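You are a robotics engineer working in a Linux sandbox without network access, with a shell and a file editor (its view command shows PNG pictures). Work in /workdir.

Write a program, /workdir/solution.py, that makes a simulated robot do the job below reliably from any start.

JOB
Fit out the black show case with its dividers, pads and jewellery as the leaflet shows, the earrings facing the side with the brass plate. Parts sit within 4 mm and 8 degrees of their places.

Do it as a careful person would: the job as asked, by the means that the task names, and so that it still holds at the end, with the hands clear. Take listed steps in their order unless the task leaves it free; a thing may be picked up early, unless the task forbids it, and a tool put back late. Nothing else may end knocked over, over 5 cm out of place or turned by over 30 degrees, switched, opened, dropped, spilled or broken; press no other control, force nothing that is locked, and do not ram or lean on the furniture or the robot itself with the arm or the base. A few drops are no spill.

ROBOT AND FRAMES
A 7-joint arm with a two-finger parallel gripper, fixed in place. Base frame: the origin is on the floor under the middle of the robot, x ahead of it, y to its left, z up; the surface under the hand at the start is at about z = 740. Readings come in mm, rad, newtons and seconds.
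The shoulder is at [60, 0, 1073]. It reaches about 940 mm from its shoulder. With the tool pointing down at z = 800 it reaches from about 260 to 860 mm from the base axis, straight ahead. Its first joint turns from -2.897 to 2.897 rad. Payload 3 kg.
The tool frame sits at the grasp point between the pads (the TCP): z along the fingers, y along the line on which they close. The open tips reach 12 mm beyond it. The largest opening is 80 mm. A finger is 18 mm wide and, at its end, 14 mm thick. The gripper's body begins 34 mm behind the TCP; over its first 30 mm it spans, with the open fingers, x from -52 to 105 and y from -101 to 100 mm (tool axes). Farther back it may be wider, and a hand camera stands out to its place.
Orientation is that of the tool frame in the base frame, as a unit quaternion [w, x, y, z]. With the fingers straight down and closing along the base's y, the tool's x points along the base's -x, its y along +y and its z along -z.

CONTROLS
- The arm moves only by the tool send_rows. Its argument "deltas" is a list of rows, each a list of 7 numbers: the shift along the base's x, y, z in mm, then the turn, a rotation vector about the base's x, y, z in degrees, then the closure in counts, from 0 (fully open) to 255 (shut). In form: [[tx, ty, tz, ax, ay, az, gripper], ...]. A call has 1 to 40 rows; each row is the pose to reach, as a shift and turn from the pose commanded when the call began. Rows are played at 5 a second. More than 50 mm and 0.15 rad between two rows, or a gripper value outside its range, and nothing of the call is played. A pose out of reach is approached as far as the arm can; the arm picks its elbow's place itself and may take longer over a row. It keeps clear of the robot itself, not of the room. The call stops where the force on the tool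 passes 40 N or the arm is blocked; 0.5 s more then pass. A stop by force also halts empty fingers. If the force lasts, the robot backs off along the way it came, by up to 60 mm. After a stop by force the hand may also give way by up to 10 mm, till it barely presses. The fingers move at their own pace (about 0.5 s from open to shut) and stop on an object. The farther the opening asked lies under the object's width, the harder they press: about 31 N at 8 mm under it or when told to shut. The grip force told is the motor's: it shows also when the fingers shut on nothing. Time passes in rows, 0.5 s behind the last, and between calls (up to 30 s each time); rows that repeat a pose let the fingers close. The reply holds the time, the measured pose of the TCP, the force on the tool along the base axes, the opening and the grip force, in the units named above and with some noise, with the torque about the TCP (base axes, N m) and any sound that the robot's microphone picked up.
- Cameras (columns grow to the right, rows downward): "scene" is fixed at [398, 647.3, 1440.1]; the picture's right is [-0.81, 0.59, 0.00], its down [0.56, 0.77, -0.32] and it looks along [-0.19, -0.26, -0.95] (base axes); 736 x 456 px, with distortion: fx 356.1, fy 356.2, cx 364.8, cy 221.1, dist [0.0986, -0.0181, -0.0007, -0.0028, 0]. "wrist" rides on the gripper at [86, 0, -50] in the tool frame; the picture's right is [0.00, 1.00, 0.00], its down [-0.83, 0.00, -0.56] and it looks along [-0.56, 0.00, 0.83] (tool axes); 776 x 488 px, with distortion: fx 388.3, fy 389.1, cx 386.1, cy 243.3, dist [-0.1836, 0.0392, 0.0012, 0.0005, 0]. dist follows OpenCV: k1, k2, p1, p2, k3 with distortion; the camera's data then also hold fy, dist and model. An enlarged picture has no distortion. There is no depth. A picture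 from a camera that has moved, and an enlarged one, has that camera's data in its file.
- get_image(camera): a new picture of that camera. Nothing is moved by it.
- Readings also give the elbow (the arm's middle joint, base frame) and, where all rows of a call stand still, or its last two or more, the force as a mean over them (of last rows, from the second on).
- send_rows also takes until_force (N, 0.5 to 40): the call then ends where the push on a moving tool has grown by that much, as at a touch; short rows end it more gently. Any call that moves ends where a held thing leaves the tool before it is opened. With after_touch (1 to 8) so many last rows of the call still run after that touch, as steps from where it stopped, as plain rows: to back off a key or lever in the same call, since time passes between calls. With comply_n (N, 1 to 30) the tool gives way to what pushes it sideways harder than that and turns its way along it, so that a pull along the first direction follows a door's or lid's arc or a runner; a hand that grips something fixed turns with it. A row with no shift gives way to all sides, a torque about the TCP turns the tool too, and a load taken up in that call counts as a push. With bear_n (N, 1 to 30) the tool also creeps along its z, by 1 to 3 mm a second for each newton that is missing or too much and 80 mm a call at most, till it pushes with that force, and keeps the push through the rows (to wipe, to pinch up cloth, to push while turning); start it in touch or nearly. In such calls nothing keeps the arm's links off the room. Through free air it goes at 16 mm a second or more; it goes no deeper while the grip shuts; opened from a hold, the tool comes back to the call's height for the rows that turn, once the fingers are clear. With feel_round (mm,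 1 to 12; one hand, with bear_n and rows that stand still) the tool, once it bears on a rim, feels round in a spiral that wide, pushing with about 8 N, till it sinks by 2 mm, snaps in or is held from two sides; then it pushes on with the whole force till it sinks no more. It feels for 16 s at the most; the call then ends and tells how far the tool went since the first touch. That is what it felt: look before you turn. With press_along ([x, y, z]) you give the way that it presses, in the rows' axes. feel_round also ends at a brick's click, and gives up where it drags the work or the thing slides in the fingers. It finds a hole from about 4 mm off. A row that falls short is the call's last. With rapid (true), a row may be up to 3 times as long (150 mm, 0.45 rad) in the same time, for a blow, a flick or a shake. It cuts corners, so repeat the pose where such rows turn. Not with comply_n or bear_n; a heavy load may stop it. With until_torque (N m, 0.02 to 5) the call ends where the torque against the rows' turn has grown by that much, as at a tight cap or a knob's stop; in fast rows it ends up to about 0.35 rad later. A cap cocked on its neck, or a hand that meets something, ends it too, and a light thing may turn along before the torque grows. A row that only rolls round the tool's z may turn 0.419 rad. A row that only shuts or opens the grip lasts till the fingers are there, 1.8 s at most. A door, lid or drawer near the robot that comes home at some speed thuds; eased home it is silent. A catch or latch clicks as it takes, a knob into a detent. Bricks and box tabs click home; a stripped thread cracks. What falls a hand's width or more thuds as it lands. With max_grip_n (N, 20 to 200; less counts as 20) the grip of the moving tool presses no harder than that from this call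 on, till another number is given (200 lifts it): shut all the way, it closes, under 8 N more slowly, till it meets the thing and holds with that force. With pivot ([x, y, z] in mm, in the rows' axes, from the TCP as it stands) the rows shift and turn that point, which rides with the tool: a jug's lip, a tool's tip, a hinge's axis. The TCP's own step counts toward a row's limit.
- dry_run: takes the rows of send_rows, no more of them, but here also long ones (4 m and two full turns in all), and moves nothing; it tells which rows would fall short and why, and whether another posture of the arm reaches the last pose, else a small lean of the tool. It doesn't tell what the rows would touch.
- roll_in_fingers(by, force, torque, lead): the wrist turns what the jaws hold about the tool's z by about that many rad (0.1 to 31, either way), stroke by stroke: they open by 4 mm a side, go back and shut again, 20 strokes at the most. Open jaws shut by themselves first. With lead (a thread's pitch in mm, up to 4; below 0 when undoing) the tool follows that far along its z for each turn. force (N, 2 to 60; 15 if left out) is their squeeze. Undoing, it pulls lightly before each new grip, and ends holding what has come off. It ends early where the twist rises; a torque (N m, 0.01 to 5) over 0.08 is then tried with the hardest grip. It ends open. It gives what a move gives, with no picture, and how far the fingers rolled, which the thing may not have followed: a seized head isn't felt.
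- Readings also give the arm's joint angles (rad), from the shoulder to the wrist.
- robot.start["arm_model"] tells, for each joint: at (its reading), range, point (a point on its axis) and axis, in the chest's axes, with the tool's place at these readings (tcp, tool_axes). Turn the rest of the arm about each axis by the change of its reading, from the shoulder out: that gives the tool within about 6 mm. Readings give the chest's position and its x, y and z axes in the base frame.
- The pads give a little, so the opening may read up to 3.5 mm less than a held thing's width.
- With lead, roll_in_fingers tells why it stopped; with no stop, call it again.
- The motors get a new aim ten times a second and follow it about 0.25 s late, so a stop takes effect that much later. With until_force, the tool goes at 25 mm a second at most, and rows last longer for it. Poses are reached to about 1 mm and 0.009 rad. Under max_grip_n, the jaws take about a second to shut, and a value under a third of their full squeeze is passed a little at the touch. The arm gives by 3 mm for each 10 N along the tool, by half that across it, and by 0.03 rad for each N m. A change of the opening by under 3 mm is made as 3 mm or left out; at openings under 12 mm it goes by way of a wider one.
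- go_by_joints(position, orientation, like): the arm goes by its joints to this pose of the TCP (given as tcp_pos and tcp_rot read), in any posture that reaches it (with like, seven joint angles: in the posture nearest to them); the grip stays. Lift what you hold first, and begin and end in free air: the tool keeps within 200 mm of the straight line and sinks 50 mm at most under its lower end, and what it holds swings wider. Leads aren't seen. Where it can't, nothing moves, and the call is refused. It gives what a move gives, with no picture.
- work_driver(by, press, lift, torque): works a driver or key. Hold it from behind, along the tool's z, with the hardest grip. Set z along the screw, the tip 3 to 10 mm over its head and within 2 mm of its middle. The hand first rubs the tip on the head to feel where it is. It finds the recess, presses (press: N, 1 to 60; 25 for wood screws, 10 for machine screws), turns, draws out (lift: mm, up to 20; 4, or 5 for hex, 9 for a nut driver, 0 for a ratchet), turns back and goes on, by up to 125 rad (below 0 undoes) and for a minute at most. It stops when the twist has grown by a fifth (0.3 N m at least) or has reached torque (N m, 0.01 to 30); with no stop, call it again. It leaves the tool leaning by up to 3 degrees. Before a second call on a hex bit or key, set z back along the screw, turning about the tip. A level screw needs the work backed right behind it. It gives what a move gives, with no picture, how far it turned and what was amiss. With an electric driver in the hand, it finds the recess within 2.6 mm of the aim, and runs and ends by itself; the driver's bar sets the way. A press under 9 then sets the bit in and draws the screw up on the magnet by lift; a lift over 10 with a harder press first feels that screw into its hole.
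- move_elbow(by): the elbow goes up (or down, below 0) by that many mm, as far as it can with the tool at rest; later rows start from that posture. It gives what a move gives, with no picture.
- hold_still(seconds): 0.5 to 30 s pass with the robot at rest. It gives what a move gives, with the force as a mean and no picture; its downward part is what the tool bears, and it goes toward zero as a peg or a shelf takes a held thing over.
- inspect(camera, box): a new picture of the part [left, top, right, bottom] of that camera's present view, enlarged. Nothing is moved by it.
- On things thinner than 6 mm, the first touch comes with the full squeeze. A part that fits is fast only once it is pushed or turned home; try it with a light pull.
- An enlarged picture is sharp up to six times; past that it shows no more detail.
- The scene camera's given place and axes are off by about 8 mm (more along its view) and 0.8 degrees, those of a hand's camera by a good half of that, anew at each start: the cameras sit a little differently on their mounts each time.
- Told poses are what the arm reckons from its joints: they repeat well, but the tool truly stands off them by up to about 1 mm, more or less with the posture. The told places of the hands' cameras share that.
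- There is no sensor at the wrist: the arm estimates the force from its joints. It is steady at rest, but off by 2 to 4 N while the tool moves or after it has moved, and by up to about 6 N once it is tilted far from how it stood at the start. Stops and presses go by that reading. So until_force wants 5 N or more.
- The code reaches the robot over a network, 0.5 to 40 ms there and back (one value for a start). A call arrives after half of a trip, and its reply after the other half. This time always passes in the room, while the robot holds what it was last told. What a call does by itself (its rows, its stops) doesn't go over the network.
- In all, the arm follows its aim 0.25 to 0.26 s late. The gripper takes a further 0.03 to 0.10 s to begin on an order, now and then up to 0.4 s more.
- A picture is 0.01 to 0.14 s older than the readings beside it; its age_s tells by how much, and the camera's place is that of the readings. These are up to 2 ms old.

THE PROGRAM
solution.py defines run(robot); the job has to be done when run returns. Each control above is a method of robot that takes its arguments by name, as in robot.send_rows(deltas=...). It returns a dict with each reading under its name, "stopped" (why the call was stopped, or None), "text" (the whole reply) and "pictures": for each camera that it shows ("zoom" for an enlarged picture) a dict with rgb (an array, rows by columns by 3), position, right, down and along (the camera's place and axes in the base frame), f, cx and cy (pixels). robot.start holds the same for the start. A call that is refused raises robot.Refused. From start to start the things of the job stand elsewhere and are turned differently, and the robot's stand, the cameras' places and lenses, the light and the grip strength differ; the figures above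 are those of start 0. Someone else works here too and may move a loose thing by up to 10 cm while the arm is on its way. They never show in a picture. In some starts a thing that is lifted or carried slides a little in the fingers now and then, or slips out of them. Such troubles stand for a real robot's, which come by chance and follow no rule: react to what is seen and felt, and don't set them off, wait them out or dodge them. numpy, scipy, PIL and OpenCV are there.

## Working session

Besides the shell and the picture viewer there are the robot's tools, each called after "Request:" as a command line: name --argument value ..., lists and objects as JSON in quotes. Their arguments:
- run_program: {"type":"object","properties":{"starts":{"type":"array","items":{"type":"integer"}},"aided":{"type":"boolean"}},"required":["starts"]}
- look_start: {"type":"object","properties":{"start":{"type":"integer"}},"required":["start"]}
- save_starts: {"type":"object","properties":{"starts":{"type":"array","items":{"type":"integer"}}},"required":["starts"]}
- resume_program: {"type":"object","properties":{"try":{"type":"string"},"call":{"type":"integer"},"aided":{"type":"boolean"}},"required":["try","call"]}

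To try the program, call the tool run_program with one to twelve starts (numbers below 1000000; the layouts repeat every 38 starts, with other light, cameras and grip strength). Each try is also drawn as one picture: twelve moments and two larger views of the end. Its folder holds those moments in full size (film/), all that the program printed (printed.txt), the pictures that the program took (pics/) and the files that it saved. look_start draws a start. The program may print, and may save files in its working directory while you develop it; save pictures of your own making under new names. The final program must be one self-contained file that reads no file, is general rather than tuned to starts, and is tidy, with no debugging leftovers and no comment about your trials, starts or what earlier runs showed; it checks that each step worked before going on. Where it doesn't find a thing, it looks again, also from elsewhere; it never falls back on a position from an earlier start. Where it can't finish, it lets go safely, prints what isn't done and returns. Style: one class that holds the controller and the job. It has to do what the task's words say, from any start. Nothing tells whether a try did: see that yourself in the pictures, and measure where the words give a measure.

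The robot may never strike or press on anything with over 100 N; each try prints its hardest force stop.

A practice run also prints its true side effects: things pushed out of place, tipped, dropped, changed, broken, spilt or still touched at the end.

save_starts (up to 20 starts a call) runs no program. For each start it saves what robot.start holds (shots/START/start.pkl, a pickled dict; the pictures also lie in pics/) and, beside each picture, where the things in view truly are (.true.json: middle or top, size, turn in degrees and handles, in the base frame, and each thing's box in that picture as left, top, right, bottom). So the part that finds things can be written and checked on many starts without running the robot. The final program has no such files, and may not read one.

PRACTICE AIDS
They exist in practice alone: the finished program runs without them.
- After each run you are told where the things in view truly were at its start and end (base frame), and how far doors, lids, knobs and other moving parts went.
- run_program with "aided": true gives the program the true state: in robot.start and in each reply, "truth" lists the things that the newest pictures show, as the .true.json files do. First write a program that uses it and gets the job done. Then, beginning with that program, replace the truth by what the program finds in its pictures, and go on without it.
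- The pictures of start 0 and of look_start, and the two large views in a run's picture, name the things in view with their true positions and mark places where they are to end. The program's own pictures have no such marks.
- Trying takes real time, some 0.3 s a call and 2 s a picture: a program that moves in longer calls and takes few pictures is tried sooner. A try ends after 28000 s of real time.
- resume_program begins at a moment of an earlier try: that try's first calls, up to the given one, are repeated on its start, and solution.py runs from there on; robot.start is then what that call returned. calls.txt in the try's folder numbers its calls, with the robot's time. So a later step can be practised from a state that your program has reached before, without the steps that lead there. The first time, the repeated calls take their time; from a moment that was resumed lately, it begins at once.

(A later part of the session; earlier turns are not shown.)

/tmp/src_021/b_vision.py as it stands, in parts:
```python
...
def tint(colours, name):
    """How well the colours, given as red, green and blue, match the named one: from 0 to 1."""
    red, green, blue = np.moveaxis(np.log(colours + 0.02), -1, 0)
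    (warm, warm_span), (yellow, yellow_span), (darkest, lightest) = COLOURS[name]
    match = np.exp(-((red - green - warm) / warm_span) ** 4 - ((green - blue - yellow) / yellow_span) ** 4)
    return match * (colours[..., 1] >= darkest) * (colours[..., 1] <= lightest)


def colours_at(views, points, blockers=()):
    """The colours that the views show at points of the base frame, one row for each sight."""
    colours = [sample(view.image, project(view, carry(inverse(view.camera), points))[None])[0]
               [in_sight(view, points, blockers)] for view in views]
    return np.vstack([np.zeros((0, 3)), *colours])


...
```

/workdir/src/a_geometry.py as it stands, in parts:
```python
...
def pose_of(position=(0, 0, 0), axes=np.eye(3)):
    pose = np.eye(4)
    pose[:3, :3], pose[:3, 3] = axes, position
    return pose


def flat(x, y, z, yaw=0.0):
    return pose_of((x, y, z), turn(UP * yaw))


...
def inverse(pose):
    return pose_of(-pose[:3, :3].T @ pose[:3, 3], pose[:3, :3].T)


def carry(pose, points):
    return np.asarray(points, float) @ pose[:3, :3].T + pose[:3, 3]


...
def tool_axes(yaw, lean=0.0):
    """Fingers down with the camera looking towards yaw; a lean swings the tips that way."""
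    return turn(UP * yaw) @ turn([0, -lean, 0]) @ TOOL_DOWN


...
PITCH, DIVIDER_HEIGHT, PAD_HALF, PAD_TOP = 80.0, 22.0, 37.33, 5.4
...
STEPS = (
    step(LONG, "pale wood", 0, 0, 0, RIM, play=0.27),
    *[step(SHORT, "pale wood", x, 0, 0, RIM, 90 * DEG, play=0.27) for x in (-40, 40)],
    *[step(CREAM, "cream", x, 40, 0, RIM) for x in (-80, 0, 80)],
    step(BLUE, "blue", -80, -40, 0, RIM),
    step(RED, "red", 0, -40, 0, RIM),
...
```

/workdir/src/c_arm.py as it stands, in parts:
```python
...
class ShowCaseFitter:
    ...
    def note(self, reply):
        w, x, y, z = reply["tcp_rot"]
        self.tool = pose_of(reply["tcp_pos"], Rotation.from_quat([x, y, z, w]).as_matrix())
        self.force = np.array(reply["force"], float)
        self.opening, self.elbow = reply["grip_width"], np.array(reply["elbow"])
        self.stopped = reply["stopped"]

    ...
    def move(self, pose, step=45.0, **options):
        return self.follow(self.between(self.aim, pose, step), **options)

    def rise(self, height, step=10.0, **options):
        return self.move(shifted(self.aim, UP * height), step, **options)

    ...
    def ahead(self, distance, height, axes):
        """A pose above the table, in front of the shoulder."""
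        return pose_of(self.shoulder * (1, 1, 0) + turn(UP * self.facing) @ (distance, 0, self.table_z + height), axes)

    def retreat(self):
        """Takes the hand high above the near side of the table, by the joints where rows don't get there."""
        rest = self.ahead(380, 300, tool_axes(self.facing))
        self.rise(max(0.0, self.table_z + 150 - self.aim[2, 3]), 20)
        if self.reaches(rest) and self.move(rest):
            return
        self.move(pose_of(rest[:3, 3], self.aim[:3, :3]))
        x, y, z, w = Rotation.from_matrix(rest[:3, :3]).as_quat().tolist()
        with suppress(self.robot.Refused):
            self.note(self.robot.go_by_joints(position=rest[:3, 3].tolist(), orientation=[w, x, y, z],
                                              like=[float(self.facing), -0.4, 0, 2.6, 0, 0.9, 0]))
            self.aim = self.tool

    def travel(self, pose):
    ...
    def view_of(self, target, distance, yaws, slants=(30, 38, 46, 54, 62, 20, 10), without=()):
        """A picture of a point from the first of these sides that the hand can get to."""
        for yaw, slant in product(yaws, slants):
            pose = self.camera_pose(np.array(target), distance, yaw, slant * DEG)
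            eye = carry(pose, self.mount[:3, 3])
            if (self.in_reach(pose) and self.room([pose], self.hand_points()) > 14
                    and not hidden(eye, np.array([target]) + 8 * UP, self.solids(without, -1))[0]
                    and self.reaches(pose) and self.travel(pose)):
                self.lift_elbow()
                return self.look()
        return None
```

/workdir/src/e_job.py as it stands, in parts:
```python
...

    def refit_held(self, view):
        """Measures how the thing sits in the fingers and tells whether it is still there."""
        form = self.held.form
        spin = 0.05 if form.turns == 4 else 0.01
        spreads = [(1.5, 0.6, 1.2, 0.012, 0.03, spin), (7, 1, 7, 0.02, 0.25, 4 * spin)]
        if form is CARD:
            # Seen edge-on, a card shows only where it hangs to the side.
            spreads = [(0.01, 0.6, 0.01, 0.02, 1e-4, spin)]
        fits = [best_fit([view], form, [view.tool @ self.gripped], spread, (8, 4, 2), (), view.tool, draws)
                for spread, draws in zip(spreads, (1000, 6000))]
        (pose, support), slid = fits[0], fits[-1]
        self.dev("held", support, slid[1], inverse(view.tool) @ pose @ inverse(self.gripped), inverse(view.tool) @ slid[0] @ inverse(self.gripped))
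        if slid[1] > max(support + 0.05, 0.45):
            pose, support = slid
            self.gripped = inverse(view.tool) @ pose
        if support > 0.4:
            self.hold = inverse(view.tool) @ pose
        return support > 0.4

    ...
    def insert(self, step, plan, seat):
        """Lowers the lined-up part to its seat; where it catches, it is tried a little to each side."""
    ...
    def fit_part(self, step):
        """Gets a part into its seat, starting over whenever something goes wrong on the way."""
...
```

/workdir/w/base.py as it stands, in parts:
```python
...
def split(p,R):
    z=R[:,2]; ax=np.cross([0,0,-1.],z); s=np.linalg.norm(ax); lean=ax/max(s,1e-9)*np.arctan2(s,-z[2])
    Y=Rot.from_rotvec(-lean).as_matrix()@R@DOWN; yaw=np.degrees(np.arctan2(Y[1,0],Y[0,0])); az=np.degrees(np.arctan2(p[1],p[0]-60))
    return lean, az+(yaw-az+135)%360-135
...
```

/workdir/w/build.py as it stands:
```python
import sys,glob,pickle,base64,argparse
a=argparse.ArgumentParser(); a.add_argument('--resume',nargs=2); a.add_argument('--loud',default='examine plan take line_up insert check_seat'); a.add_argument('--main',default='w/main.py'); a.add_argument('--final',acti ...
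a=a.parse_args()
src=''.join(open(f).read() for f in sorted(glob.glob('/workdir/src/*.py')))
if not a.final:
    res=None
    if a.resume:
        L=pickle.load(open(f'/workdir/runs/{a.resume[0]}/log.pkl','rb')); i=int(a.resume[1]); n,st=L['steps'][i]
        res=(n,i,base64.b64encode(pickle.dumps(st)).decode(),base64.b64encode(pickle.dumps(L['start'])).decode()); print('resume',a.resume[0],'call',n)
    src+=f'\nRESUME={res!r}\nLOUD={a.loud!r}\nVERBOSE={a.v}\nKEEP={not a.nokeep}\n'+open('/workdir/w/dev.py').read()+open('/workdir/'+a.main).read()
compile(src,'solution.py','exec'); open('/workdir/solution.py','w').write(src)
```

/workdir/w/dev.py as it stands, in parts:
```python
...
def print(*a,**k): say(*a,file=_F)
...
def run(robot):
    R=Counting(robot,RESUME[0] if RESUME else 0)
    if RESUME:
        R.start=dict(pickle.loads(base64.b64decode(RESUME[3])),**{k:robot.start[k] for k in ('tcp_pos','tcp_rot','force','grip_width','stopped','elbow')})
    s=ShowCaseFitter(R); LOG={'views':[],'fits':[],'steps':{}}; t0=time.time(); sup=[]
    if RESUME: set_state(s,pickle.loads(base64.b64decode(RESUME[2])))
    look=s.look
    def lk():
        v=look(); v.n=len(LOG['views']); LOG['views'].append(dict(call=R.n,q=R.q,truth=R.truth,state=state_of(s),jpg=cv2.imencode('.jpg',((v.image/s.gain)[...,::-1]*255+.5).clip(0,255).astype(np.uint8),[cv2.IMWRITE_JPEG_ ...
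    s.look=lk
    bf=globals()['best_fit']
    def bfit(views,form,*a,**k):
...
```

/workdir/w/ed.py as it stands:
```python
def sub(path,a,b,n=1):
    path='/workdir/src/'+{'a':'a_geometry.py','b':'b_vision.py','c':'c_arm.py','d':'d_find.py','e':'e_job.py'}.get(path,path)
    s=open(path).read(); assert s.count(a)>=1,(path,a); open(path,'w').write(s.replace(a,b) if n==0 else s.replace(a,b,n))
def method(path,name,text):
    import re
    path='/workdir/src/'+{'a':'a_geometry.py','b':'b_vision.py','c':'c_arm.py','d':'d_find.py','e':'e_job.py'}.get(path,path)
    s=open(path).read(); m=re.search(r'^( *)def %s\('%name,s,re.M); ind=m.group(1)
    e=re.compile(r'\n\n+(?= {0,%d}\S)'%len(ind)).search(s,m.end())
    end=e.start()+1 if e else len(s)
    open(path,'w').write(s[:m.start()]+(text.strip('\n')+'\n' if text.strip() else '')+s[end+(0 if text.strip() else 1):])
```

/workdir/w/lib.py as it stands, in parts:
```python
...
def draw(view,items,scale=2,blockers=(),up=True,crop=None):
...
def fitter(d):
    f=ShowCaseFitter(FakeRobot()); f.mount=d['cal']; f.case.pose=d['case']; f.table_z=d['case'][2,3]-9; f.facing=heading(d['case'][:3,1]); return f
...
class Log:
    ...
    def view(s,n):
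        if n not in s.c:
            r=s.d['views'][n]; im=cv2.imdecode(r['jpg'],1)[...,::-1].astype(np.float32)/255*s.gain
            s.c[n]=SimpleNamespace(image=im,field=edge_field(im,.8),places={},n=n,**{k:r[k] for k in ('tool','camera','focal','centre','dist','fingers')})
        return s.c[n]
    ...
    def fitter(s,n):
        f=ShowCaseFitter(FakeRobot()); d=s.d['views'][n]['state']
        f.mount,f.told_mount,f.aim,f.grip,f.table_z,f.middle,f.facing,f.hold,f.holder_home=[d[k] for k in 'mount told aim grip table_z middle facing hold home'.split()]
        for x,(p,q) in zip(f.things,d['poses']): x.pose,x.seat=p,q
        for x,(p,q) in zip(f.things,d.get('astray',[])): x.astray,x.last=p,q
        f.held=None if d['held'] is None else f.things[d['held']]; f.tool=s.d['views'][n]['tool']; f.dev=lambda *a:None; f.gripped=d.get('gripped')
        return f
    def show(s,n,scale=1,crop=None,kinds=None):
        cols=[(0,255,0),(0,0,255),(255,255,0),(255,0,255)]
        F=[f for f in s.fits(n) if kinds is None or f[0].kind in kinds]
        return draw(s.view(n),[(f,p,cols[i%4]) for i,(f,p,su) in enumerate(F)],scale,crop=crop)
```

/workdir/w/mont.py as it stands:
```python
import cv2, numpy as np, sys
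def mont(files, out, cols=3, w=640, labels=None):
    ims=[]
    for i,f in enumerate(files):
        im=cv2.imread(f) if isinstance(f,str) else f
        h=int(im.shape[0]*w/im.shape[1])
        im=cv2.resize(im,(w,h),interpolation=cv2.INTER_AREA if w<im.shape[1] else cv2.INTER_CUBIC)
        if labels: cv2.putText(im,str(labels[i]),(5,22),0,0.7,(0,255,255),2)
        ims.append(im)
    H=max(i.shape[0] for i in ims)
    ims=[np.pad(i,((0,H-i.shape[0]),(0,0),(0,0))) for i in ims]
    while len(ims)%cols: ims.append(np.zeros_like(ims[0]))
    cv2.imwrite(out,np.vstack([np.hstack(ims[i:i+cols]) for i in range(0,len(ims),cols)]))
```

```bash
cd /workdir; cat > /tmp/e.py <<'E'
import sys; sys.path.insert(0,'/workdir/w')
from ed import *
method('c','retreat','''
    def retreat(self):
        """Takes the hand high above the near side of the table, and the arm into its plain posture."""
        rest = self.ahead(380, 300, tool_axes(self.facing))
        self.rise(max(0.0, self.table_z + 160 - self.aim[2, 3]), 20)
        self.move(pose_of(rest[:3, 3], self.aim[:3, :3]))
        x, y, z, w = Rotation.from_matrix(rest[:3, :3]).as_quat().tolist()
        with suppress(self.robot.Refused):
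            self.note(self.robot.go_by_joints(position=rest[:3, 3].tolist(), orientation=[w, x, y, z],
                                              like=[float(self.facing), -0.4, 0, 2.6, 0, 0.9, 0]))
            self.aim = self.tool if self.stopped else rest
            self.dev("retreat", self.tool, rest, self.joints)
''')
sub('c','''        self.opening, self.elbow = reply["grip_width"], np.array(reply["elbow"])
        self.stopped = reply["stopped"]''','''        self.opening, self.stopped = reply["grip_width"], reply["stopped"]
        self.elbow, self.joints = np.array(reply["elbow"]), reply["joint angles"]''')
sub('c','''        for yaw, slant in product(yaws, slants):
            pose = self.camera_pose''','''        if abs(self.joints[2]) > 0.8 and not self.held:
            # The upper arm has twisted round, which would soon bring the first joint to its limit.
            self.retreat()
        for yaw, slant in product(yaws, slants):
            pose = self.camera_pose''')
E
python /tmp/e.py; sed -i "s/'stopped','elbow')/'stopped','elbow','joint angles')/" w/dev.py
cat > w/main_r.py <<'E'
def main(s,first):
    print(s.joints)
    for st in STEPS[first:first+2]: s.fit_part(st)
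    s.retreat()
E
python w/build.py --resume 022_start250 4 --main w/main_r.py; for r in 256 257 259 262 263 265; do echo "-- $r"; grep -h 'False\|None\|sound' runs/022_start$r/dev.txt | grep -v 'insert None\|retreat' | cut -c1-200; done
```

```text
resume 022_start250 call 167
-- 256
   insert long/pale wood plan(c0.7 lean 0/0 yaw 135/135 open 16) -> False  F [-1.1  2.5 -1.7] v18
   check_seat pale wood long long/pale wood -> False long:0.25 long:0.92 case:0.97 case:0.97 long:0.25 long:0.90  v30
   insert long/pale wood plan(c0.9 lean 0/0 yaw -45/-45 open 16) -> False  F [-1.8  0.8 -0.6] v36
-- 257
   travel P(570.9 490.7 834.3 y-43.88 t180.0) -> False   v34
   line_up cream/cream P(0.0 0.0 0.0 y-0.00 t0.0) -> None   v34
   travel P(573.2 377.2 846.1 y-133.93 t180.0) -> False   v89
   line_up ring/silver P(0.0 0.0 0.0 y180.00 t0.0) -> None   v89
-- 259
   check_seat pale wood long long/pale wood -> False long:0.26 long:0.86 case:0.94 case:0.94 long:0.24 long:0.66  v14
   take cream plan(c0.2 lean 0/0 yaw 134/134 open 32) -> False  open 32.6 v36
   refit cream 4 -> False crea:0.03  v37
-- 262
   travel P(636.4 293.9 833.9 y137.83 t180.0) -> False   v44
   line_up cream/cream P(0.0 0.0 0.0 y180.00 t0.0) -> None   v44
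   travel P(523.2 288.2 844.7 y-117.15 t180.0) -> False   v84
   line_up bangle/gold P(0.0 0.0 0.0 y165.00 t0.0) -> None   v84
   travel P(516.9 402.2 882.5 y-42.12 t172.0) -> False   v115
   line_up card/pink P(0.0 0.0 0.0 y0.00 t0.0) -> None   v115
-- 263
   take silver ring plan(c0.3 lean 0/0 yaw 30/44 open 34 drop2) -> False  open 33.7 v85
   refit silver ring 4 -> False ring:0.00  v86
-- 265
   take gold ring plan(c0.3 lean 0/0 yaw 89/74 open 34 drop2) -> False ring:0.92 open 34.0 v79
   refit gold ring 4 -> False ring:0.01  v80
```

Request:
resume_program --try "022_start250" --call 167

```text
start 250: the program ran to its end; ended at 312 s after 58 calls; force stops 0; side effects: none; picture: runs/023_start250/film.png
truly, at the start (base frame, mm): black show case middle [431.0, 357.0, 764.0], turned -47.0 degrees; long divider middle [329.0, 261.0, 765.0], turned -47.0 degrees; short divider middle [303.0, 237.0, 765.0], turned -47.0 degrees; short divider middle [277.0, 213.0, 765.0], turned -47.0 degrees; cream slotted pad middle [327.0, 534.0, 758.0], turned -47.0 degrees; pink earring card middle [714.0, 121.0, 785.0], turned -47.0 degrees; cream slotted pad middle [209.0, 566.0, 758.0], turned 16.0 degrees; black earring card middle [597.0, 246.0, 785.0], turned -47.0 degrees; cream slotted pad middle [255.0, 468.0, 758.0], turned 40.0 degrees; teal earring card middle [655.0, 184.0, 785.0], turned -47.0 degrees; blue finger pad middle [68.0, 545.0, 770.0], turned -179.0 degrees; gold band ring middle [143.0, 311.0, 750.0], turned 78.0 degrees; narrow gold bangle middle [149.0, 441.0, 755.0], turned -106.0 degrees; blue finger pad middle [506.0, 121.0, 770.0], turned 117.0 degrees; silver band ring middle [569.0, 30.0, 753.0], turned 108.0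 degrees; narrow silver bangle middle [541.0, -44.0, 755.0], turned -130.0 degrees
truly, at the end (base frame, mm): black show case middle [431.0, 357.0, 764.0], turned -47.0 degrees; long divider middle [431.0, 357.0, 766.0], turned -47.0 degrees; short divider middle [458.0, 328.0, 766.0], turned -137.0 degrees; short divider middle [404.0, 386.0, 766.0], turned -137.0 degrees; cream slotted pad middle [514.0, 326.0, 764.0], turned 133.0 degrees; pink earring card middle [713.0, 121.0, 785.0], turned -47.0 degrees; cream slotted pad middle [460.0, 385.0, 764.0], turned -47.0 degrees; black earring card middle [597.0, 245.0, 785.0], turned -47.0 degrees; cream slotted pad middle [406.0, 443.0, 764.0], turned -47.0 degrees; teal earring card middle [655.0, 183.0, 785.0], turned -47.0 degrees; blue finger pad middle [68.0, 545.0, 770.0], turned -179.0 degrees; gold band ring middle [143.0, 311.0, 750.0], turned 77.0 degrees; narrow gold bangle middle [149.0, 441.0, 755.0], turned -106.0 degrees; blue finger pad middle [506.0, 121.0, 770.0], turned 117.0 degrees; silver band ring middle [569.0, 30.0, 753.0], turned 108.0 degrees; narrow silver bangle middle [541.0, -44.0, 755.0], turned -130.0 degrees
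seated 6 real 66
```

```bash
cd /workdir; sed -n '/== step 0/,/== step 1/p' runs/022_start256/dev.txt | cut -c1-190; echo; sed -n '/== step 0/,/== step 1/p' runs/022_start259/dev.txt | cut -c1-190
```

```text
== step 0 long/pale wood call 33 t 38 real 225
      elbow 70.9
      elbow 70.9 P(330.1 179.5 948.8 y-134.80 t168.1) P(330.5 179.4 949.0 y-134.95 t168.1)
   examine pale wood long -> view8 long:0.98  v8
   plan pale wood long long/pale wood -> plan(c0.7 lean 0/0 yaw 135/135 open 16)   v8
   take pale wood long plan(c0.7 lean 0/0 yaw 135/135 open 16) -> True long:0.98 open 3.3 v9
      held 0.889 0.889 P(1.5 0.0 -0.1 y0.04 t0.5) P(1.7 0.0 -0.5 y0.03 t0.2)
      miss [  1.52  -0.3  -32.3    1.53  -0.03 -29.62]
      held 0.928 0.939 P(1.9 0.0 -0.1 y0.05 t0.7) P(2.1 0.0 -0.4 y0.04 t0.3)
      miss [0.75 0.06 0.26 0.75 0.03 1.47]
      held 0.725 0.893 P(-0.4 0.0 -0.4 y0.04 t0.2) P(2.1 0.0 -0.4 y0.04 t0.3)
      miss [-0.74 -0.27 -0.39 -0.74  0.11 -2.12]
      held 0.898 0.923 P(0.5 0.0 0.1 y-0.00 t0.1) P(0.6 0.0 -0.0 y-0.01 t0.1)
      miss [ 0.74 -0.17 -0.2   0.75 -0.55 -0.18]
      held 0.919 0.921 P(-0.3 -0.0 -0.0 y0.00 t0.1) P(-0.3 0.0 -0.0 y-0.00 t0.0)
      miss [-1.    0.36 -0.28 -0.98 -0.68 -0.73]
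      held 0.898 0.917 P(0.4 0.0 0.0 y-0.01 t0.0) P(0.4 0.0 0.0 y-0.02 t0.0)
      miss [ 0.74  0.54 -0.14  0.75 -0.01 -0.1 ]
      held 0.93 0.93 P(-0.4 0.0 -0.1 y-0.01 t0.1) P(-0.3 0.0 -0.2 y-0.01 t0.2)
      miss [-0.95  0.48  0.08 -0.93 -0.25 -0.69]
      held 0.915 0.916 P(0.2 0.0 0.0 y-0.02 t0.0) P(0.3 0.0 -0.1 y-0.02 t0.2)
      miss [ 0.82 -0.07 -0.37  0.84 -0.55  1.  ]
      held 0.886 0.903 P(1.1 -0.0 0.2 y0.01 t0.3) P(0.3 -0.1 2.4 y0.09 t2.5)
      miss [ 0.67  0.07  0.78  0.68 -0.26  0.6 ]
   line_up long/pale wood P(0.0 0.0 0.0 y-180.00 t0.0) -> P(503.0 350.9 754.4 y-44.99 t0.1) case:0.91 case:0.91 long:0.89 long:0.90 case:0.93 case:0.93  v18
   ! call 75 stopped in row 14: touch F [-1.1, 2.3, 1.5] open 3.3 at [537.1, 316.5, 782.8] 
      insert None 6.87 [-1.1  2.3  1.5]
   ! call 76 stopped in row 4: touch F [-2.2, 1.2, -0.7] open 3.3 at [538.0, 317.0, 782.4] 
      insert None 6.02 [-2.2  1.2 -0.7]
   ! call 78 stopped in row 5: touch F [-0.7, 1.2, 1.8] open 3.3 at [538.3, 316.0, 782.6] 
      insert [0.8,0] 6.22 [-0.7  1.2  1.8]
   ! call 80 stopped in row 5: touch F [-1.1, 0.5, -0.8] open 3.3 at [536.4, 316.4, 782.4] 
      insert [-0.8,0] 6.02 [-1.1  0.5 -0.8]
   ! call 82 stopped in row 5: touch F [-0.3, 0.1, 0.2] open 3.3 at [538.4, 316.7, 782.4] 
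      insert [0,0.8] 6.02 [-0.3  0.1  0.2]
   ! call 84 stopped in row 4: touch F [-1.5, 1.2, -0.9] open 3.3 at [537.0, 316.3, 782.5] 
      insert [0,-0.8] 6.56 [-1.5  1.2 -0.9]
   ! call 86 stopped in row 5: touch F [-0.6, 1.8, 0.7] open 3.3 at [538.8, 316.0, 782.2] 
      insert [0.8,0.8] 6.26 [-0.6  1.8  0.7]
   ! call 88 stopped in row 4: touch F [-0.8, 2.0, -0.1] open 3.3 at [536.6, 316.8, 782.4] 
      insert [-0.8,-0.8] 6.22 [-0.8  2.  -0.1]
   ! call 90 stopped in row 5: touch F [-1.2, 1.2, 0.2] open 3.3 at [536.7, 315.8, 782.3] 
      insert [0.8,-0.8] 6.05 [-1.2  1.2  0.2]
   ! call 92 stopped in row 5: touch F [-1.3, 1.1, -0.1] open 3.3 at [538.2, 316.5, 782.3] 
      insert [-0.8,0.8] 6.05 [-1.3  1.1 -0.1]
   insert long/pale wood plan(c0.7 lean 0/0 yaw 135/135 open 16) -> False  F [-1.1  2.5 -1.7] v18
      held 0.835 0.867 P(-0.1 -0.1 0.8 y0.05 t3.2) P(0.3 -0.0 -0.8 y-0.01 t5.3)
      miss [ -2.62  -0.49 -27.16  -2.26   0.77 -40.68]
      held 0.926 0.94 P(-1.6 -0.1 0.9 y0.06 t3.2) P(-3.4 -0.0 -0.8 y-0.01 t4.9)
      miss [-1.86  0.4  -0.02 -1.85 -0.07  0.55]
      held 0.945 0.954 P(-0.7 -0.0 0.9 y0.03 t3.3) P(-0.1 -0.0 -0.4 y-0.01 t4.8)
      miss [0.56 0.27 0.02 0.56 0.23 0.57]
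      held 0.928 0.934 P(-0.2 -0.0 1.0 y0.04 t3.1) P(0.7 -0.0 -0.6 y-0.02 t5.2)
      miss [ 0.57 -0.62 -0.6   0.57 -0.76  0.64]
      held 0.929 0.918 P(0.1 -0.1 1.1 y0.05 t3.1) P(-3.4 -0.0 -0.7 y0.00 t4.8)
      miss [ 0.58  0.22  0.64  0.58  0.44 -0.3 ]
      held 0.903 0.929 P(-1.0 -0.0 0.9 y0.02 t3.3) P(-3.5 -0.0 -0.5 y-0.00 t4.7)
      miss [-1.26 -0.06 -0.03 -1.25 -0.82 -0.35]
      held 0.942 0.951 P(-0.6 -0.1 1.0 y0.05 t3.2) P(-0.1 -0.0 0.0 y0.01 t4.5)
      miss [0.53 0.68 0.16 0.54 0.47 0.65]
      held 0.927 0.932 P(-0.1 -0.1 1.1 y0.04 t3.1) P(0.6 -0.0 -0.4 y-0.01 t5.0)
      miss [ 0.59 -0.18  0.49  0.58  0.21 -0.34]
      held 0.93 0.911 P(0.2 -0.1 1.1 y0.05 t3.1) P(-3.4 -0.0 -0.8 y-0.01 t5.0)
      miss [ 0.51  0.36 -0.15  0.51  0.62 -0.78]
   line_up long/pale wood P(0.0 0.0 0.0 y-180.00 t0.0) -> P(503.4 351.1 754.3 y-44.94 t0.1) case:0.91 case:0.91 long:0.93 long:0.91 case:0.89 case:0.89  v27
   ! call 122 stopped in row 15: touch F [-0.7, 1.2, 0.3] open 3.3 at [538.3, 316.2, 782.2] 
      insert None 5.5 [-0.7  1.2  0.3]
   ! call 123 stopped in row 4: touch F [-1.3, 1.1, 0.9] open 3.3 at [539.1, 315.2, 782.1] 
      insert None 4.93 [-1.3  1.1  0.9]
   ! call 125 stopped in row 5: touch F [-1.2, 1.2, -1.3] open 3.3 at [538.1, 315.8, 782.2] 
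      insert [0.8,0] 5.05 [-1.2  1.2 -1.3]
   ! call 127 stopped in row 5: touch F [-1.6, 1.1, 0.9] open 3.3 at [538.4, 315.7, 782.2] 
      insert [-0.8,0] 5.05 [-1.6  1.1  0.9]
   insert long/pale wood plan(c0.7 lean 0/0 yaw 135/135 open 16) -> True  F [-1.6  1.1  0.9] v27
      seat [-0.48 -3.31  7.57] 4.06 0.923
      seat [-8.89 -0.81  9.32] 4.73 0.916
      seat [-5.72 -0.82  9.49] 4.93 0.903
   check_seat pale wood long long/pale wood -> False long:0.25 long:0.92 case:0.97 case:0.97 long:0.25 long:0.90  v30
   examine pale wood long -> view31 long:0.94 long:0.94  v31
   plan pale wood long long/pale wood -> plan(c0.9 lean 0/0 yaw -45/-45 open 16)   v31
   take pale wood long plan(c0.9 lean 0/0 yaw -45/-45 open 16) -> True long:0.87 long:0.87 open 3.9 v32
      held 0.58 0.63 P(-0.7 -0.0 -4.7 y0.08 t5.9) P(1.2 0.0 -6.1 y0.05 t5.1)
      miss [ -3.25   0.29 -22.7   -2.37   0.15 -43.29]
      held 0.672 0.671 P(1.7 0.0 -0.0 y0.01 t0.2) P(1.7 0.0 -0.1 y0.01 t0.2)
      miss [-1.69  0.51  0.11 -1.69  0.19  0.59]
      held 0.672 0.672 P(1.7 0.0 -0.0 y0.01 t0.2) P(1.7 0.0 -0.2 y0.02 t0.3)
      miss [-0.02  0.5  -0.01 -0.01  0.    0.75]
      held 0.678 0.675 P(1.7 0.0 -0.0 y0.01 t0.2) P(1.7 0.0 -0.1 y0.02 t0.3)
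      miss [-0.38  0.14 -0.89 -0.38  0.11 -0.17]
   line_up long/pale wood P(0.0 0.0 0.0 y180.00 t0.0) -> P(503.2 351.4 754.5 y-44.97 t0.3) case:0.91 case:0.91 long:0.68 long:0.67 case:0.92 case:0.92  v36
   ! call 165 stopped in row 9: touch F [-0.8, 0.5, -0.9] open 3.9 at [468.7, 386.2, 793.0] 
      insert None 22 [-0.8  0.5 -0.9]
   ! call 166 stopped in row 5: touch F [0.5, 1.2, -1.6] open 3.9 at [469.0, 384.9, 791.8] 
      insert None 21.1 [ 0.5  1.2 -1.6]
   ! call 168 stopped in row 6: touch F [-0.3, 2.0, -0.2] open 3.9 at [468.5, 385.2, 789.9] 
      insert [0.8,0] 19 [-0.3  2.  -0.2]
   ! call 170 stopped in row 6: touch F [0.1, 1.4, 1.2] open 3.9 at [468.4, 385.4, 787.7] 
      insert [-0.8,0] 17 [0.1 1.4 1.2]
   ! call 172 stopped in row 5: touch F [-0.4, 2.0, -1.2] open 3.9 at [469.4, 386.2, 787.9] 
      insert [0,0.8] 17.1 [-0.4  2.  -1.2]
   ! call 174 stopped in row 4: touch F [-0.4, 0.3, 0.9] open 3.9 at [467.6, 384.8, 788.8] 
      insert [0,-0.8] 18.2 [-0.4  0.3  0.9]
   ! call 176 stopped in row 5: touch F [-2.7, 0.4, 2.0] open 3.9 at [469.2, 385.9, 787.7] 
      insert [0.8,0.8] 16.9 [-2.7  0.4  2. ]
   ! call 178 stopped in row 4: touch F [-1.9, 0.9, -0.1] open 3.9 at [467.6, 384.3, 788.1] 
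      insert [-0.8,-0.8] 17.2 [-1.9  0.9 -0.1]
   ! call 180 stopped in row 5: touch F [-1.0, 1.4, -2.0] open 3.9 at [468.4, 384.8, 788.2] 
      insert [0.8,-0.8] 17.4 [-1.   1.4 -2. ]
   ! call 182 stopped in row 5: touch F [-1.9, 0.8, 0.4] open 3.9 at [469.3, 386.0, 788.3] 
      insert [-0.8,0.8] 17.5 [-1.9  0.8  0.4]
   insert long/pale wood plan(c0.9 lean 0/0 yaw -45/-45 open 16) -> False  F [-1.8  0.8 -0.6] v36
      held 0.742 0.871 P(3.7 0.1 -0.8 y-0.04 t4.3) P(4.1 -0.1 0.3 y-0.10 t5.8)
      miss [ -5.32  -2.17 -14.28  -4.15  -0.56 -38.29]
      held 0.809 0.809 P(0.3 0.0 -0.0 y-0.04 t0.4) P(0.3 0.0 -0.0 y-0.04 t0.4)
      miss [-0.02 -0.31 -0.15 -0.03 -0.16  0.21]
   line_up long/pale wood P(0.0 0.0 0.0 y180.00 t0.0) -> P(503.4 350.9 754.5 y-44.85 t0.2) case:0.96 case:0.96 long:0.81 long:0.81 case:0.89 case:0.89  v38
   ! call 190 stopped in row 17: touch F [-1.8, 0.9, 0.0] open 3.9 at [471.0, 383.9, 771.7] 
      insert None 0.0393 [-1.8  0.9  0. ]
   insert long/pale wood plan(c0.9 lean 0/0 yaw -45/-45 open 16) -> True  F [-1.8  0.9  0. ] v38
      seat [ 0.   -0.15  0.19] 1.68 0.991
   check_seat pale wood long long/pale wood -> True case:0.96 case:0.96 long:0.99 long:0.99  v39
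== step 1 short/pale wood call 196 t 265 real 593

== step 0 long/pale wood call 33 t 39 real 226
      elbow 124
      elbow 124 P(255.5 252.1 944.5 y-136.20 t168.6) P(256.0 252.4 944.6 y-136.22 t168.6)
   examine pale wood long -> view8 long:0.99  v8
   plan pale wood long long/pale wood -> plan(c0.4 lean 0/0 yaw 134/134 open 16)   v8
   take pale wood long plan(c0.4 lean 0/0 yaw 134/134 open 16) -> True long:0.97 open 3.3 v9
      held 0.778 0.843 P(0.5 -1.4 -0.9 y0.36 t0.7) P(6.0 -1.3 0.2 y0.37 t1.2)
      miss [  6.45   0.35 -33.68   6.5    1.84 -27.82]
      held 0.822 0.829 P(-0.1 -0.0 -0.1 y0.02 t0.7) P(0.2 -0.0 2.2 y0.03 t2.1)
      miss [ 0.06  0.22  0.34  0.06  0.19 -0.79]
   line_up long/pale wood P(0.0 0.0 0.0 y180.00 t0.0) -> P(424.0 414.7 753.3 y-46.00 t0.1) case:0.93 case:0.93 long:0.82 long:0.83 case:0.96 case:0.96  v11
   ! call 53 stopped in row 15: touch F [-1.6, -0.1, 2.0] open 3.3 at [455.1, 380.4, 781.2] 
      insert None 6.52 [-1.6 -0.1  2. ]
   ! call 54 stopped in row 3: touch F [0.0, 0.2, 0.7] open 3.3 at [455.0, 381.0, 781.1] 
      insert None 5.97 [0.  0.2 0.7]
   ! call 56 stopped in row 4: touch F [-0.5, 1.2, 0.9] open 3.3 at [455.0, 379.9, 781.0] 
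      insert [0.8,0] 5.7 [-0.5  1.2  0.9]
   ! call 58 stopped in row 4: touch F [-2.4, -1.0, 5.2] open 3.3 at [454.6, 380.6, 781.1] 
      insert [-0.8,0] 5.89 [-2.4 -1.   5.2]
   insert long/pale wood plan(c0.4 lean 0/0 yaw 134/134 open 16) -> True  F [-2.4 -1.   5.2] v11
      seat [-1.63 -3.5   6.34] 4.31 0.926
      seat [-6.87  1.4  11.18] 5.13 0.862
      seat [ 3.98  0.84 10.72] 4.37 0.658
   check_seat pale wood long long/pale wood -> False long:0.26 long:0.86 case:0.94 case:0.94 long:0.24 long:0.66  v14
   examine pale wood long -> view15 long:0.99 long:0.99  v15
   plan pale wood long long/pale wood -> plan(c0.4 lean 0/0 yaw 134/134 open 16)   v15
   take pale wood long plan(c0.4 lean 0/0 yaw 134/134 open 16) -> True long:0.98 long:0.98 open 3.3 v16
      held 0.573 0.905 P(-0.1 -1.2 2.5 y0.26 t4.6) P(3.1 -1.3 4.2 y0.43 t5.9)
      miss [  0.05   1.2  -20.94   1.26   3.58 -45.32]
      held 0.958 0.959 P(-0.0 -0.0 0.1 y0.04 t0.1) P(-0.4 -0.1 0.7 y0.06 t0.8)
      miss [-0.45  0.11 -0.18 -0.44 -0.51 -0.41]
      held 0.962 0.962 P(-0.0 -0.0 0.1 y0.03 t0.1) P(-0.3 -0.0 0.5 y0.04 t0.6)
      miss [-0.    0.1  -0.03 -0.    0.18 -0.17]
   line_up long/pale wood P(0.0 0.0 0.0 y180.00 t0.0) -> P(424.0 414.7 753.2 y-46.04 t0.2) case:0.93 case:0.93 long:0.96 long:0.96 case:0.94 case:0.94  v19
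   ! call 93 stopped in row 18: touch F [-1.1, -1.7, 2.3] open 3.0 at [456.6, 379.4, 779.1] 
      insert None -0.0773 [-1.1 -1.7  2.3]
   insert long/pale wood plan(c0.4 lean 0/0 yaw 134/134 open 16) -> True  F [-1.1 -1.7  2.3] v19
      seat [ 0.    0.12 -0.09] 1.06 0.988
   check_seat pale wood long long/pale wood -> True case:0.95 case:0.95 long:0.99 long:0.99  v20
== step 1 short/pale wood call 99 t 154 real 325
```

```bash
cd /workdir; cat runs/023_start250/dev.txt | grep -i 'retreat\|^\[' ; cat > /tmp/t.py <<'E'
import sys; sys.path.insert(0,'/workdir/w')
from lib import *
A=Log('022_start256'); B=Log('022_start259')
mont([A.show(13,1,kinds=['long']),B.show(11,1,kinds=['long']),draw(A.view(13),[],1),draw(B.view(11),[],1)],'/workdir/w/m.png',2,776,[13,11,13,11])
E
OMP_NUM_THREADS=1 python /tmp/t.py
```

```text
[2.854, -1.014, -1.808, 2.047, -1.079, 1.189, 0.808]
      retreat P(334.6 262.7 1038.5 y-136.57 t179.9) P(334.8 262.6 1039.1 y-136.33 t180.0) [0.749,-0.482,0.014,2.64]
      retreat P(334.6 262.5 1039.5 y-136.31 t179.9) P(334.8 262.6 1039.1 y-136.33 t180.0) [0.747,-0.48,0.016,2.64]
```

View /workdir/w/m.png

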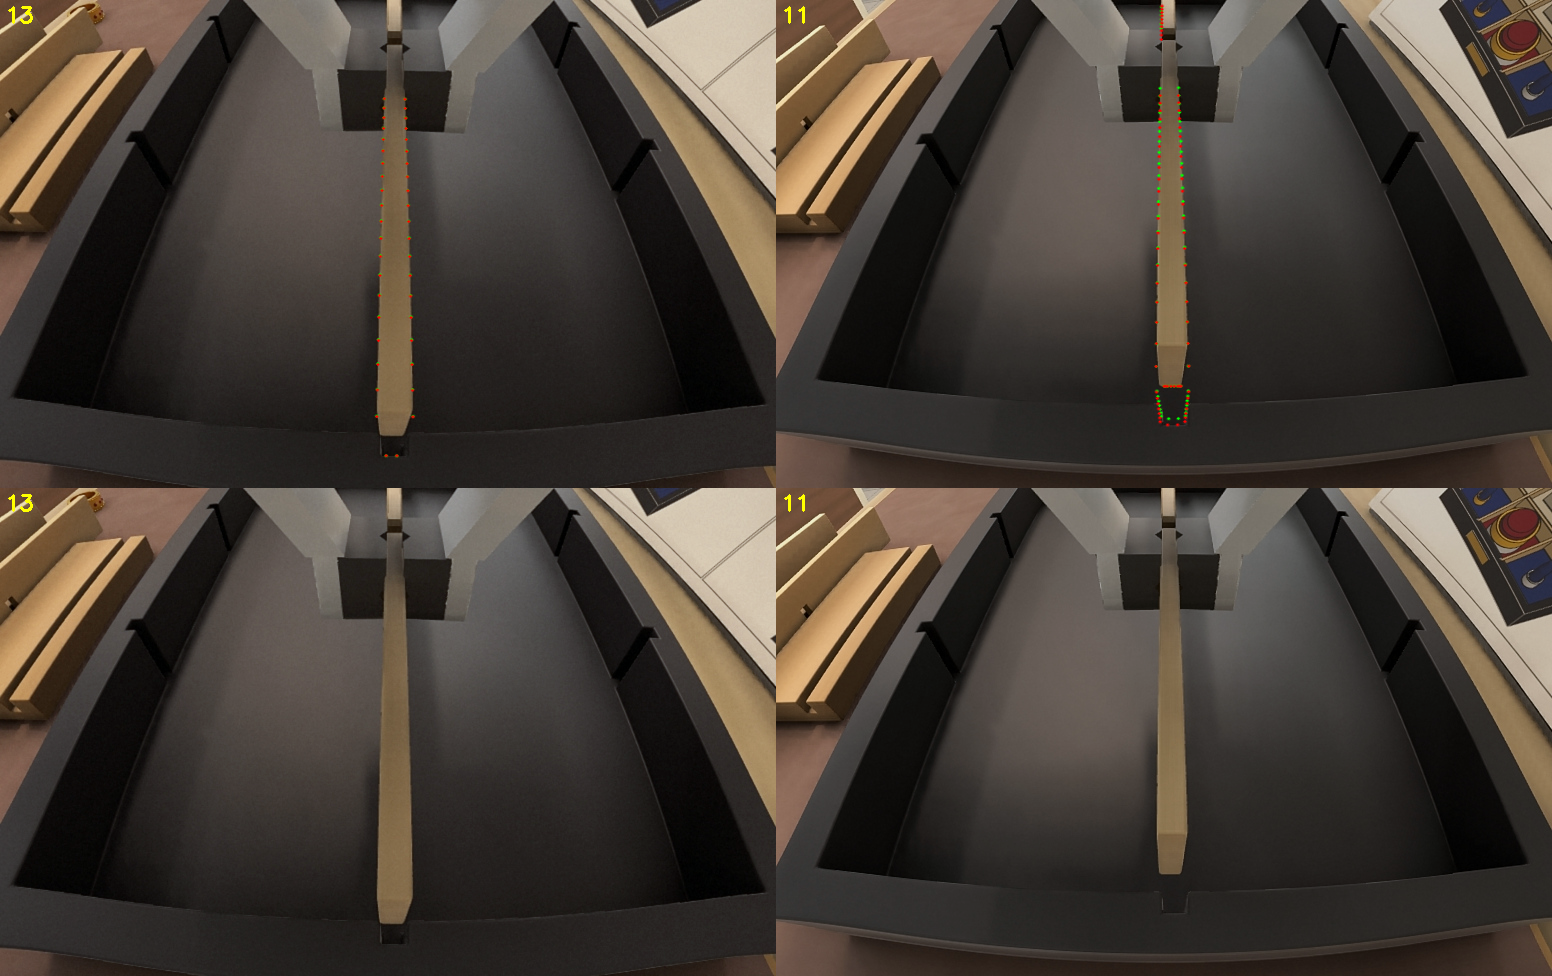

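```bash
cd /workdir; cat > /tmp/e.py <<'E'
import sys; sys.path.insert(0,'/workdir/w')
from ed import *
sub('e','''    def refit_held(self, view):''','''    def divider_slide(self, view):
        """How far the held divider has slid along its length, going by where its colour ends."""
        pose, shifts = view.tool @ self.gripped, np.arange(-15, 15, 0.25)
        side = np.sign(carry(inverse(pose), view.camera[:3, 3])[0])
        colours = colours_at([view], carry(pose, np.outer(side * (self.held.form.half[0] + shifts), (1, 0, 0))))
        end = np.cumsum(np.r_[0, tint(colours * 2, "pale wood") - tint(colours, "black") - 0.1]).argmax()
        return side * shifts[end] if 8 < end < len(colours) - 8 and abs(shifts[end]) > 1.5 else 0.0

    def refit_held(self, view):''')
sub('e','''        spin = 0.05 if form.turns == 4 else 0.01
''','''        if form.height == DIVIDER_HEIGHT:
            self.gripped = self.gripped @ flat(self.divider_slide(view), 0, 0)
        spin = 0.05 if form.turns == 4 else 0.01
''')
E
python /tmp/e.py; cat > /tmp/t.py <<'E'
import sys,glob; sys.path.insert(0,'/workdir/w')
from lib import *
for r in sorted(glob.glob('/workdir/runs/02[02]_*/log.pkl')+glob.glob('/workdir/runs/017_*/log.pkl')):
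    L=Log(r.split('/')[-2]); o=[]
    for n,v in enumerate(L.d['views'][:45]):
        h=v['state']['held']
        if h in (5,6,7) and v['jpg'] is not None and v['state'].get('gripped') is not None:
            f=L.fitter(n); view=L.view(n); pose=view.tool@f.gripped; shifts=np.arange(-15,15,.25); side=np.sign(carry(inverse(pose),view.camera[:3,3])[0])
            c=colours_at([view],carry(pose,np.outer(side*(f.held.form.half[0]+shifts),(1,0,0))))
            end=np.cumsum(np.r_[0,tint(c*2,'pale wood')-tint(c,'black')-.1]).argmax()
            o.append('%.1f'%(shifts[min(end,119)]))
    print(r[14:26],' '.join(o))
E
OMP_NUM_THREADS=1 python /tmp/t.py
```

```text
017_start153 0.8 0.8 0.8 0.8 0.8 0.0 -0.2 -0.2 -0.2 -0.2 -0.2 1.0 0.8 0.8 0.8
017_start155 0.2 0.2 0.2 0.2 0.2 0.5 0.5 0.5 0.5 0.5 0.5 0.5 0.5 0.8
017_start157 0.2 0.2 0.2 0.2 0.2 0.2 0.8 0.8 0.8
017_start159 0.2 0.2 -0.5 -0.5 -0.5 -0.5 -0.5 0.8 0.5 0.5 0.5 0.8 0.8 0.8
017_start161 0.0 0.0 0.0 0.0 0.0 0.2 0.2 0.2 0.5 0.5 0.5 0.5
017_start163 0.8 0.8 1.0 1.0 0.8 1.0 1.0 0.8 1.0
017_start165 0.0 0.0 0.0 0.0 0.5 0.5 0.2 0.2 0.2 0.2
017_start166 0.0 -5.5 -5.5 -3.2 -3.2 -3.2 -3.2 -3.8 0.2 0.2 0.2 -0.2 -0.2 -0.2 -0.2 -0.2 -0.2 -0.2 -0.8 -0.8 -0.8 -0.8 -0.8
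017_start168 0.2 0.0 0.0 0.0 0.0 0.0 0.2 0.2 0.2 0.2 0.5 0.5 0.5 0.5 0.5 0.5
017_start169 0.2 0.0 0.0 0.0 0.0 0.0 0.2 0.2 0.2 0.2 0.0 0.0 0.0 0.0
017_start171 0.5 0.5 0.5 0.5 0.5 0.5 0.5 0.0 0.0 0.0
017_start173 0.0 0.0 0.0 0.0 0.0 0.0 0.0
020_start165 -0.2 -0.2 -0.2 -0.2 0.2 0.2 0.0 0.5 0.2 0.2 0.2
020_start190 0.2 0.2 0.2 0.2 0.2 0.2 0.2 0.5 0.5 0.2 0.2
020_start193 0.2 0.2 0.2 0.2 0.2 0.0 0.0 0.0 0.0 1.0 1.0
020_start196 
020_start199 0.8 0.8 1.0 1.0 1.0 1.0 0.5 0.5 0.5 0.5
020_start202 0.2 0.2 0.2 0.2 0.2 0.2 0.2 0.5 0.5 0.5 0.2 0.8 0.8 0.8 0.8 0.8
020_start205 0.2 -5.2 0.2 0.2 0.2 0.0 0.0 0.0 0.0
020_start211 0.0 0.0 0.0 0.0 0.0 1.0 1.0 1.0 1.0
020_start217 
020_start220 
022_start236 0.2 0.0 0.0 0.0 0.0 0.0 0.0 0.0 0.0 0.0 0.0
022_start250 0.8 0.8 0.8 0.8 1.8 1.5 1.5 0.2 0.2
022_start251 0.5 0.5 0.5 0.8 0.5 0.5 0.5 0.8 0.8 0.5 0.5 0.5
022_start254 0.0 0.0 0.0 0.8 1.0 0.8 0.8 0.8 0.2 0.2 0.2 0.2 0.2 0.2 0.2 0.2 0.2 0.2 0.2 0.2
022_start256 -0.2 -0.2 -0.2 -2.5 -2.5 -2.5 -2.5 -2.5 -2.5 -3.2 -3.2 -3.2 -3.2 -3.2 -3.2 -3.2 -3.2 -3.2 7.0 4.5 4.5 4.5 4.5 -0.2 0.5 0.5 0.5
022_start257 0.0 0.0 0.0 -0.2 -0.2 -0.2 -0.2 -0.2 0.5 0.5 0.5
022_start259 0.5 -5.8 3.0 0.2 0.2 0.2 0.2 0.2 0.2 0.2 0.5 0.5 0.5
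022_start261 0.5 0.2 0.2 0.2 0.5 0.2 0.5 0.0 0.0 0.0
022_start262 0.2 0.0 0.0 0.0 0.0 -0.2 -0.2 -0.2 1.0 0.8 0.8 0.8 0.8 0.8
022_start263 1.0 1.0 1.2 1.0 1.0 1.2 0.2 0.2 0.2 0.2 0.2 0.2 0.2
022_start264 0.5 0.5 0.2 0.2 0.2 0.5 0.5 0.5 -1.5 -1.5 -1.5 -1.5
022_start265 0.2 0.2 0.0 0.0 0.0 0.0 0.0 0.5 0.5 0.8 0.5
```

```bash
cd /workdir; for r in runs/01[67]_* runs/022_*; do grep -B3 -A12 -H 'left the\|leaves\|slipped\|no longer' $r/dev.txt | grep '! call.*\(left\|leaves\|slipped\|no longer\)\|take ' | grep -B1 '! call' | cut -c1-260; done | head -60
```

```text
runs/016_start114/dev.txt-   take blue plan(c0.1 lean 0/0 yaw 45/45 open 27) -> True blue:0.89 open 15.0 v67
runs/016_start114/dev.txt:   ! call 295 stopped in row 7: the held thing left the tool; the commanded pose is now the measured one F [0.5, 0.4, 0.0] open 0.0 at [636.6, 311.3, 840.1] 
runs/016_start120/dev.txt-   take cream plan(c0.9 lean 0/0 yaw 132/133 open 32) -> True crea:0.85 open 19.3 v38
runs/016_start120/dev.txt:   ! call 183 stopped in row 5: the held thing left the tool; the commanded pose is now the measured one F [0.7, 0.1, -1.2] open 0.0 at [410.0, 540.3, 825.2] 
runs/016_start120/dev.txt-   take cream plan(c0.9 lean 0/0 yaw 133/133 open 32) -> True crea:0.85 open 19.6 v42
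runs/016_start120/dev.txt:   ! call 206 stopped in row 5: the held thing left the tool; the commanded pose is now the measured one F [-0.8, 1.3, -0.1] open 0.0 at [367.8, 574.4, 781.5] 
--
runs/016_start120/dev.txt-   take pink card plan(c0.5 lean 0/0 yaw 133/133 open 22) -> True card:0.71 open 1.4 v159
runs/016_start120/dev.txt:   ! call 768 stopped in row 12: the held thing left the tool; the commanded pose is now the measured one F [-0.9, 1.6, -1.2] open 0.0 at [669.7, 314.1, 914.9] 
runs/016_start134/dev.txt-   take cream plan(c1.4 lean 0/0 yaw 141/-47 open 32) -> True crea:0.85 open 19.3 v53
runs/016_start134/dev.txt:   ! call 253 stopped in row 7: the held thing left the tool; the commanded pose is now the measured one F [-1.8, 2.6, -0.5] open 0.0 at [422.9, 588.4, 824.0] 
runs/016_start139/dev.txt-   take blue plan(c0.1 lean 0/0 yaw 97/59 open 27) -> True blue:0.85 open 15.0 v59
runs/016_start139/dev.txt:   ! call 286 stopped in row 9: the held thing left the tool; the commanded pose is now the measured one F [-0.6, 0.0, 0.4] open 0.0 at [399.4, 467.7, 833.2] 
runs/017_start163/dev.txt-   take gold ring plan(c5.6 lean 16/16 yaw 1/1 open 34 drop2) -> True ring:0.39 ring:0.44 ring:0.81 ring:0.82 open 20.7 v74
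runs/017_start163/dev.txt:   ! call 361 stopped in row 4: the held thing left the tool; the commanded pose is now the measured one F [0.8, 0.0, -1.6] open 0.0 at [473.0, 115.1, 822.1] 
runs/017_start171/dev.txt-   take silver bangle plan(c0.1 lean 0/0 yaw 28/44 open 69 drop14) -> True bang:0.72 open 58.3 v62
runs/017_start171/dev.txt:   ! call 292 stopped in row 5: the held thing left the tool; the commanded pose is now the measured one F [-0.8, 0.8, -0.2] open 7.9 at [690.9, -108.4, 777.0] 
runs/022_start257/dev.txt-   take cream plan(c0.3 lean 0/0 yaw 53/136 open 32) -> True crea:0.90 open 19.0 v34
runs/022_start257/dev.txt:   ! call 159 stopped in row 5: the held thing left the tool; the commanded pose is now the measured one F [-2.3, 2.5, -1.2] open 0.0 at [466.6, 592.0, 824.8] 
--
runs/022_start257/dev.txt-   take silver ring plan(c0.3 lean 0/0 yaw 46/46 open 34 drop2) -> True ring:0.88 open 21.2 v89
runs/022_start257/dev.txt:   ! call 413 stopped in row 9: the held thing left the tool; the commanded pose is now the measured one F [-2.1, 2.1, -1.1] open 12.8 at [596.1, 269.3, 834.7] 
runs/022_start262/dev.txt-   take cream plan(c0.6 lean 0/0 yaw 97/-42 open 32) -> True crea:0.94 open 19.2 v44
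runs/022_start262/dev.txt:   ! call 198 stopped in row 9: the held thing left the tool; the commanded pose is now the measured one F [-0.7, -1.0, 2.3] open 0.0 at [463.2, 495.4, 825.9] 
--
runs/022_start262/dev.txt-   take gold bangle plan(c0.1 lean 0/0 yaw 77/63 open 69 drop2) -> True bang:0.79 open 57.6 v84
runs/022_start262/dev.txt:   ! call 388 stopped in row 7: the held thing left the tool; the commanded pose is now the measured one F [0.9, -0.6, -0.5] open 47.8 at [368.3, 304.1, 829.0] 
--
runs/022_start262/dev.txt-   take pink card plan(c1.9 lean 8/8 yaw 137/138 open 22) -> True card:0.93 open 1.2 v115
runs/022_start262/dev.txt:   ! call 530 stopped in row 3: the held thing left the tool; the commanded pose is now the measured one F [0.7, -1.8, 1.1] open 0.0 at [853.6, 110.9, 876.6] 
```

```bash
cd /workdir; sed -n '/== step 15/,$p' runs/022_start262/dev.txt | grep -v 'held\|miss' | cut -c1-230 | head -30
```

```text
== step 15 card/pink call 518 t 699 real 1419
   examine pink card -> view114 card:0.97  v114
   plan pink card card/pink -> plan(c1.9 lean 8/8 yaw 137/138 open 22)   v114
   take pink card plan(c1.9 lean 8/8 yaw 137/138 open 22) -> True card:0.93 open 1.2 v115
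   travel P(516.9 402.2 882.5 y-42.12 t172.0) -> False   v115
   line_up card/pink P(0.0 0.0 0.0 y0.00 t0.0) -> None   v115
   examine pink card -> view118 card:0.91 card:0.89 card:0.98 card:0.98  v118
   plan pink card card/pink -> plan(c1.8 lean 8/8 yaw 138/138 open 22)   v118
   take pink card plan(c1.8 lean 8/8 yaw 138/138 open 22) -> True card:0.92 card:0.91 open 1.2 v119
      pad 0.927 [-0.28  0.47 -0.43]
      pad 0.91 [-0.25  0.38 -0.57]
      pad 0.906 [-0.22  0.39 -0.58]
      pad 0.874 [-0.17  0.37 -0.76]
      pad 0.898 [-0.18  0.38 -0.51]
   line_up card/pink P(0.0 0.0 0.0 y0.00 t0.0) -> P(517.4 401.0 760.9 y-42.04 t0.1) card:0.65 case:0.87 case:0.87 card:0.57 case:0.87 case:0.87  v124
   ! call 567 stopped in row 21: touch F [2.7, -2.6, 3.5] open 1.2 at [516.6, 401.2, 828.9] 
      insert None -0.134 [ 2.7 -2.6  3.5]
   insert card/pink plan(c1.8 lean 8/8 yaw 138/138 open 22) -> True  F [ 2.7 -2.6  3.5] v124
      seat [-0.01 -2.08  0.09] 4.85 0.767
   check_seat pink card card/pink -> True case:0.93 case:0.93 card:0.77 card:0.77  v125
      seat [-1.03 -1.62 -0.24] 5.06 0.946
   check_seat black card card/black -> True case:0.94 case:0.94 card:0.95 card:0.95  v126
      seat [-1.29 -1.71  0.08] 4.39 0.983
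   check_seat teal card card/teal -> True case:0.91 case:0.91 card:0.98 card:0.98  v127
      seat [ 0.01 -2.2   0.2 ] 5.1 0.833
   check_seat pink card card/pink -> True case:0.93 case:0.93 card:0.83 card:0.84  v128
   retreat -> None   v128
end t 785 real 1605
```

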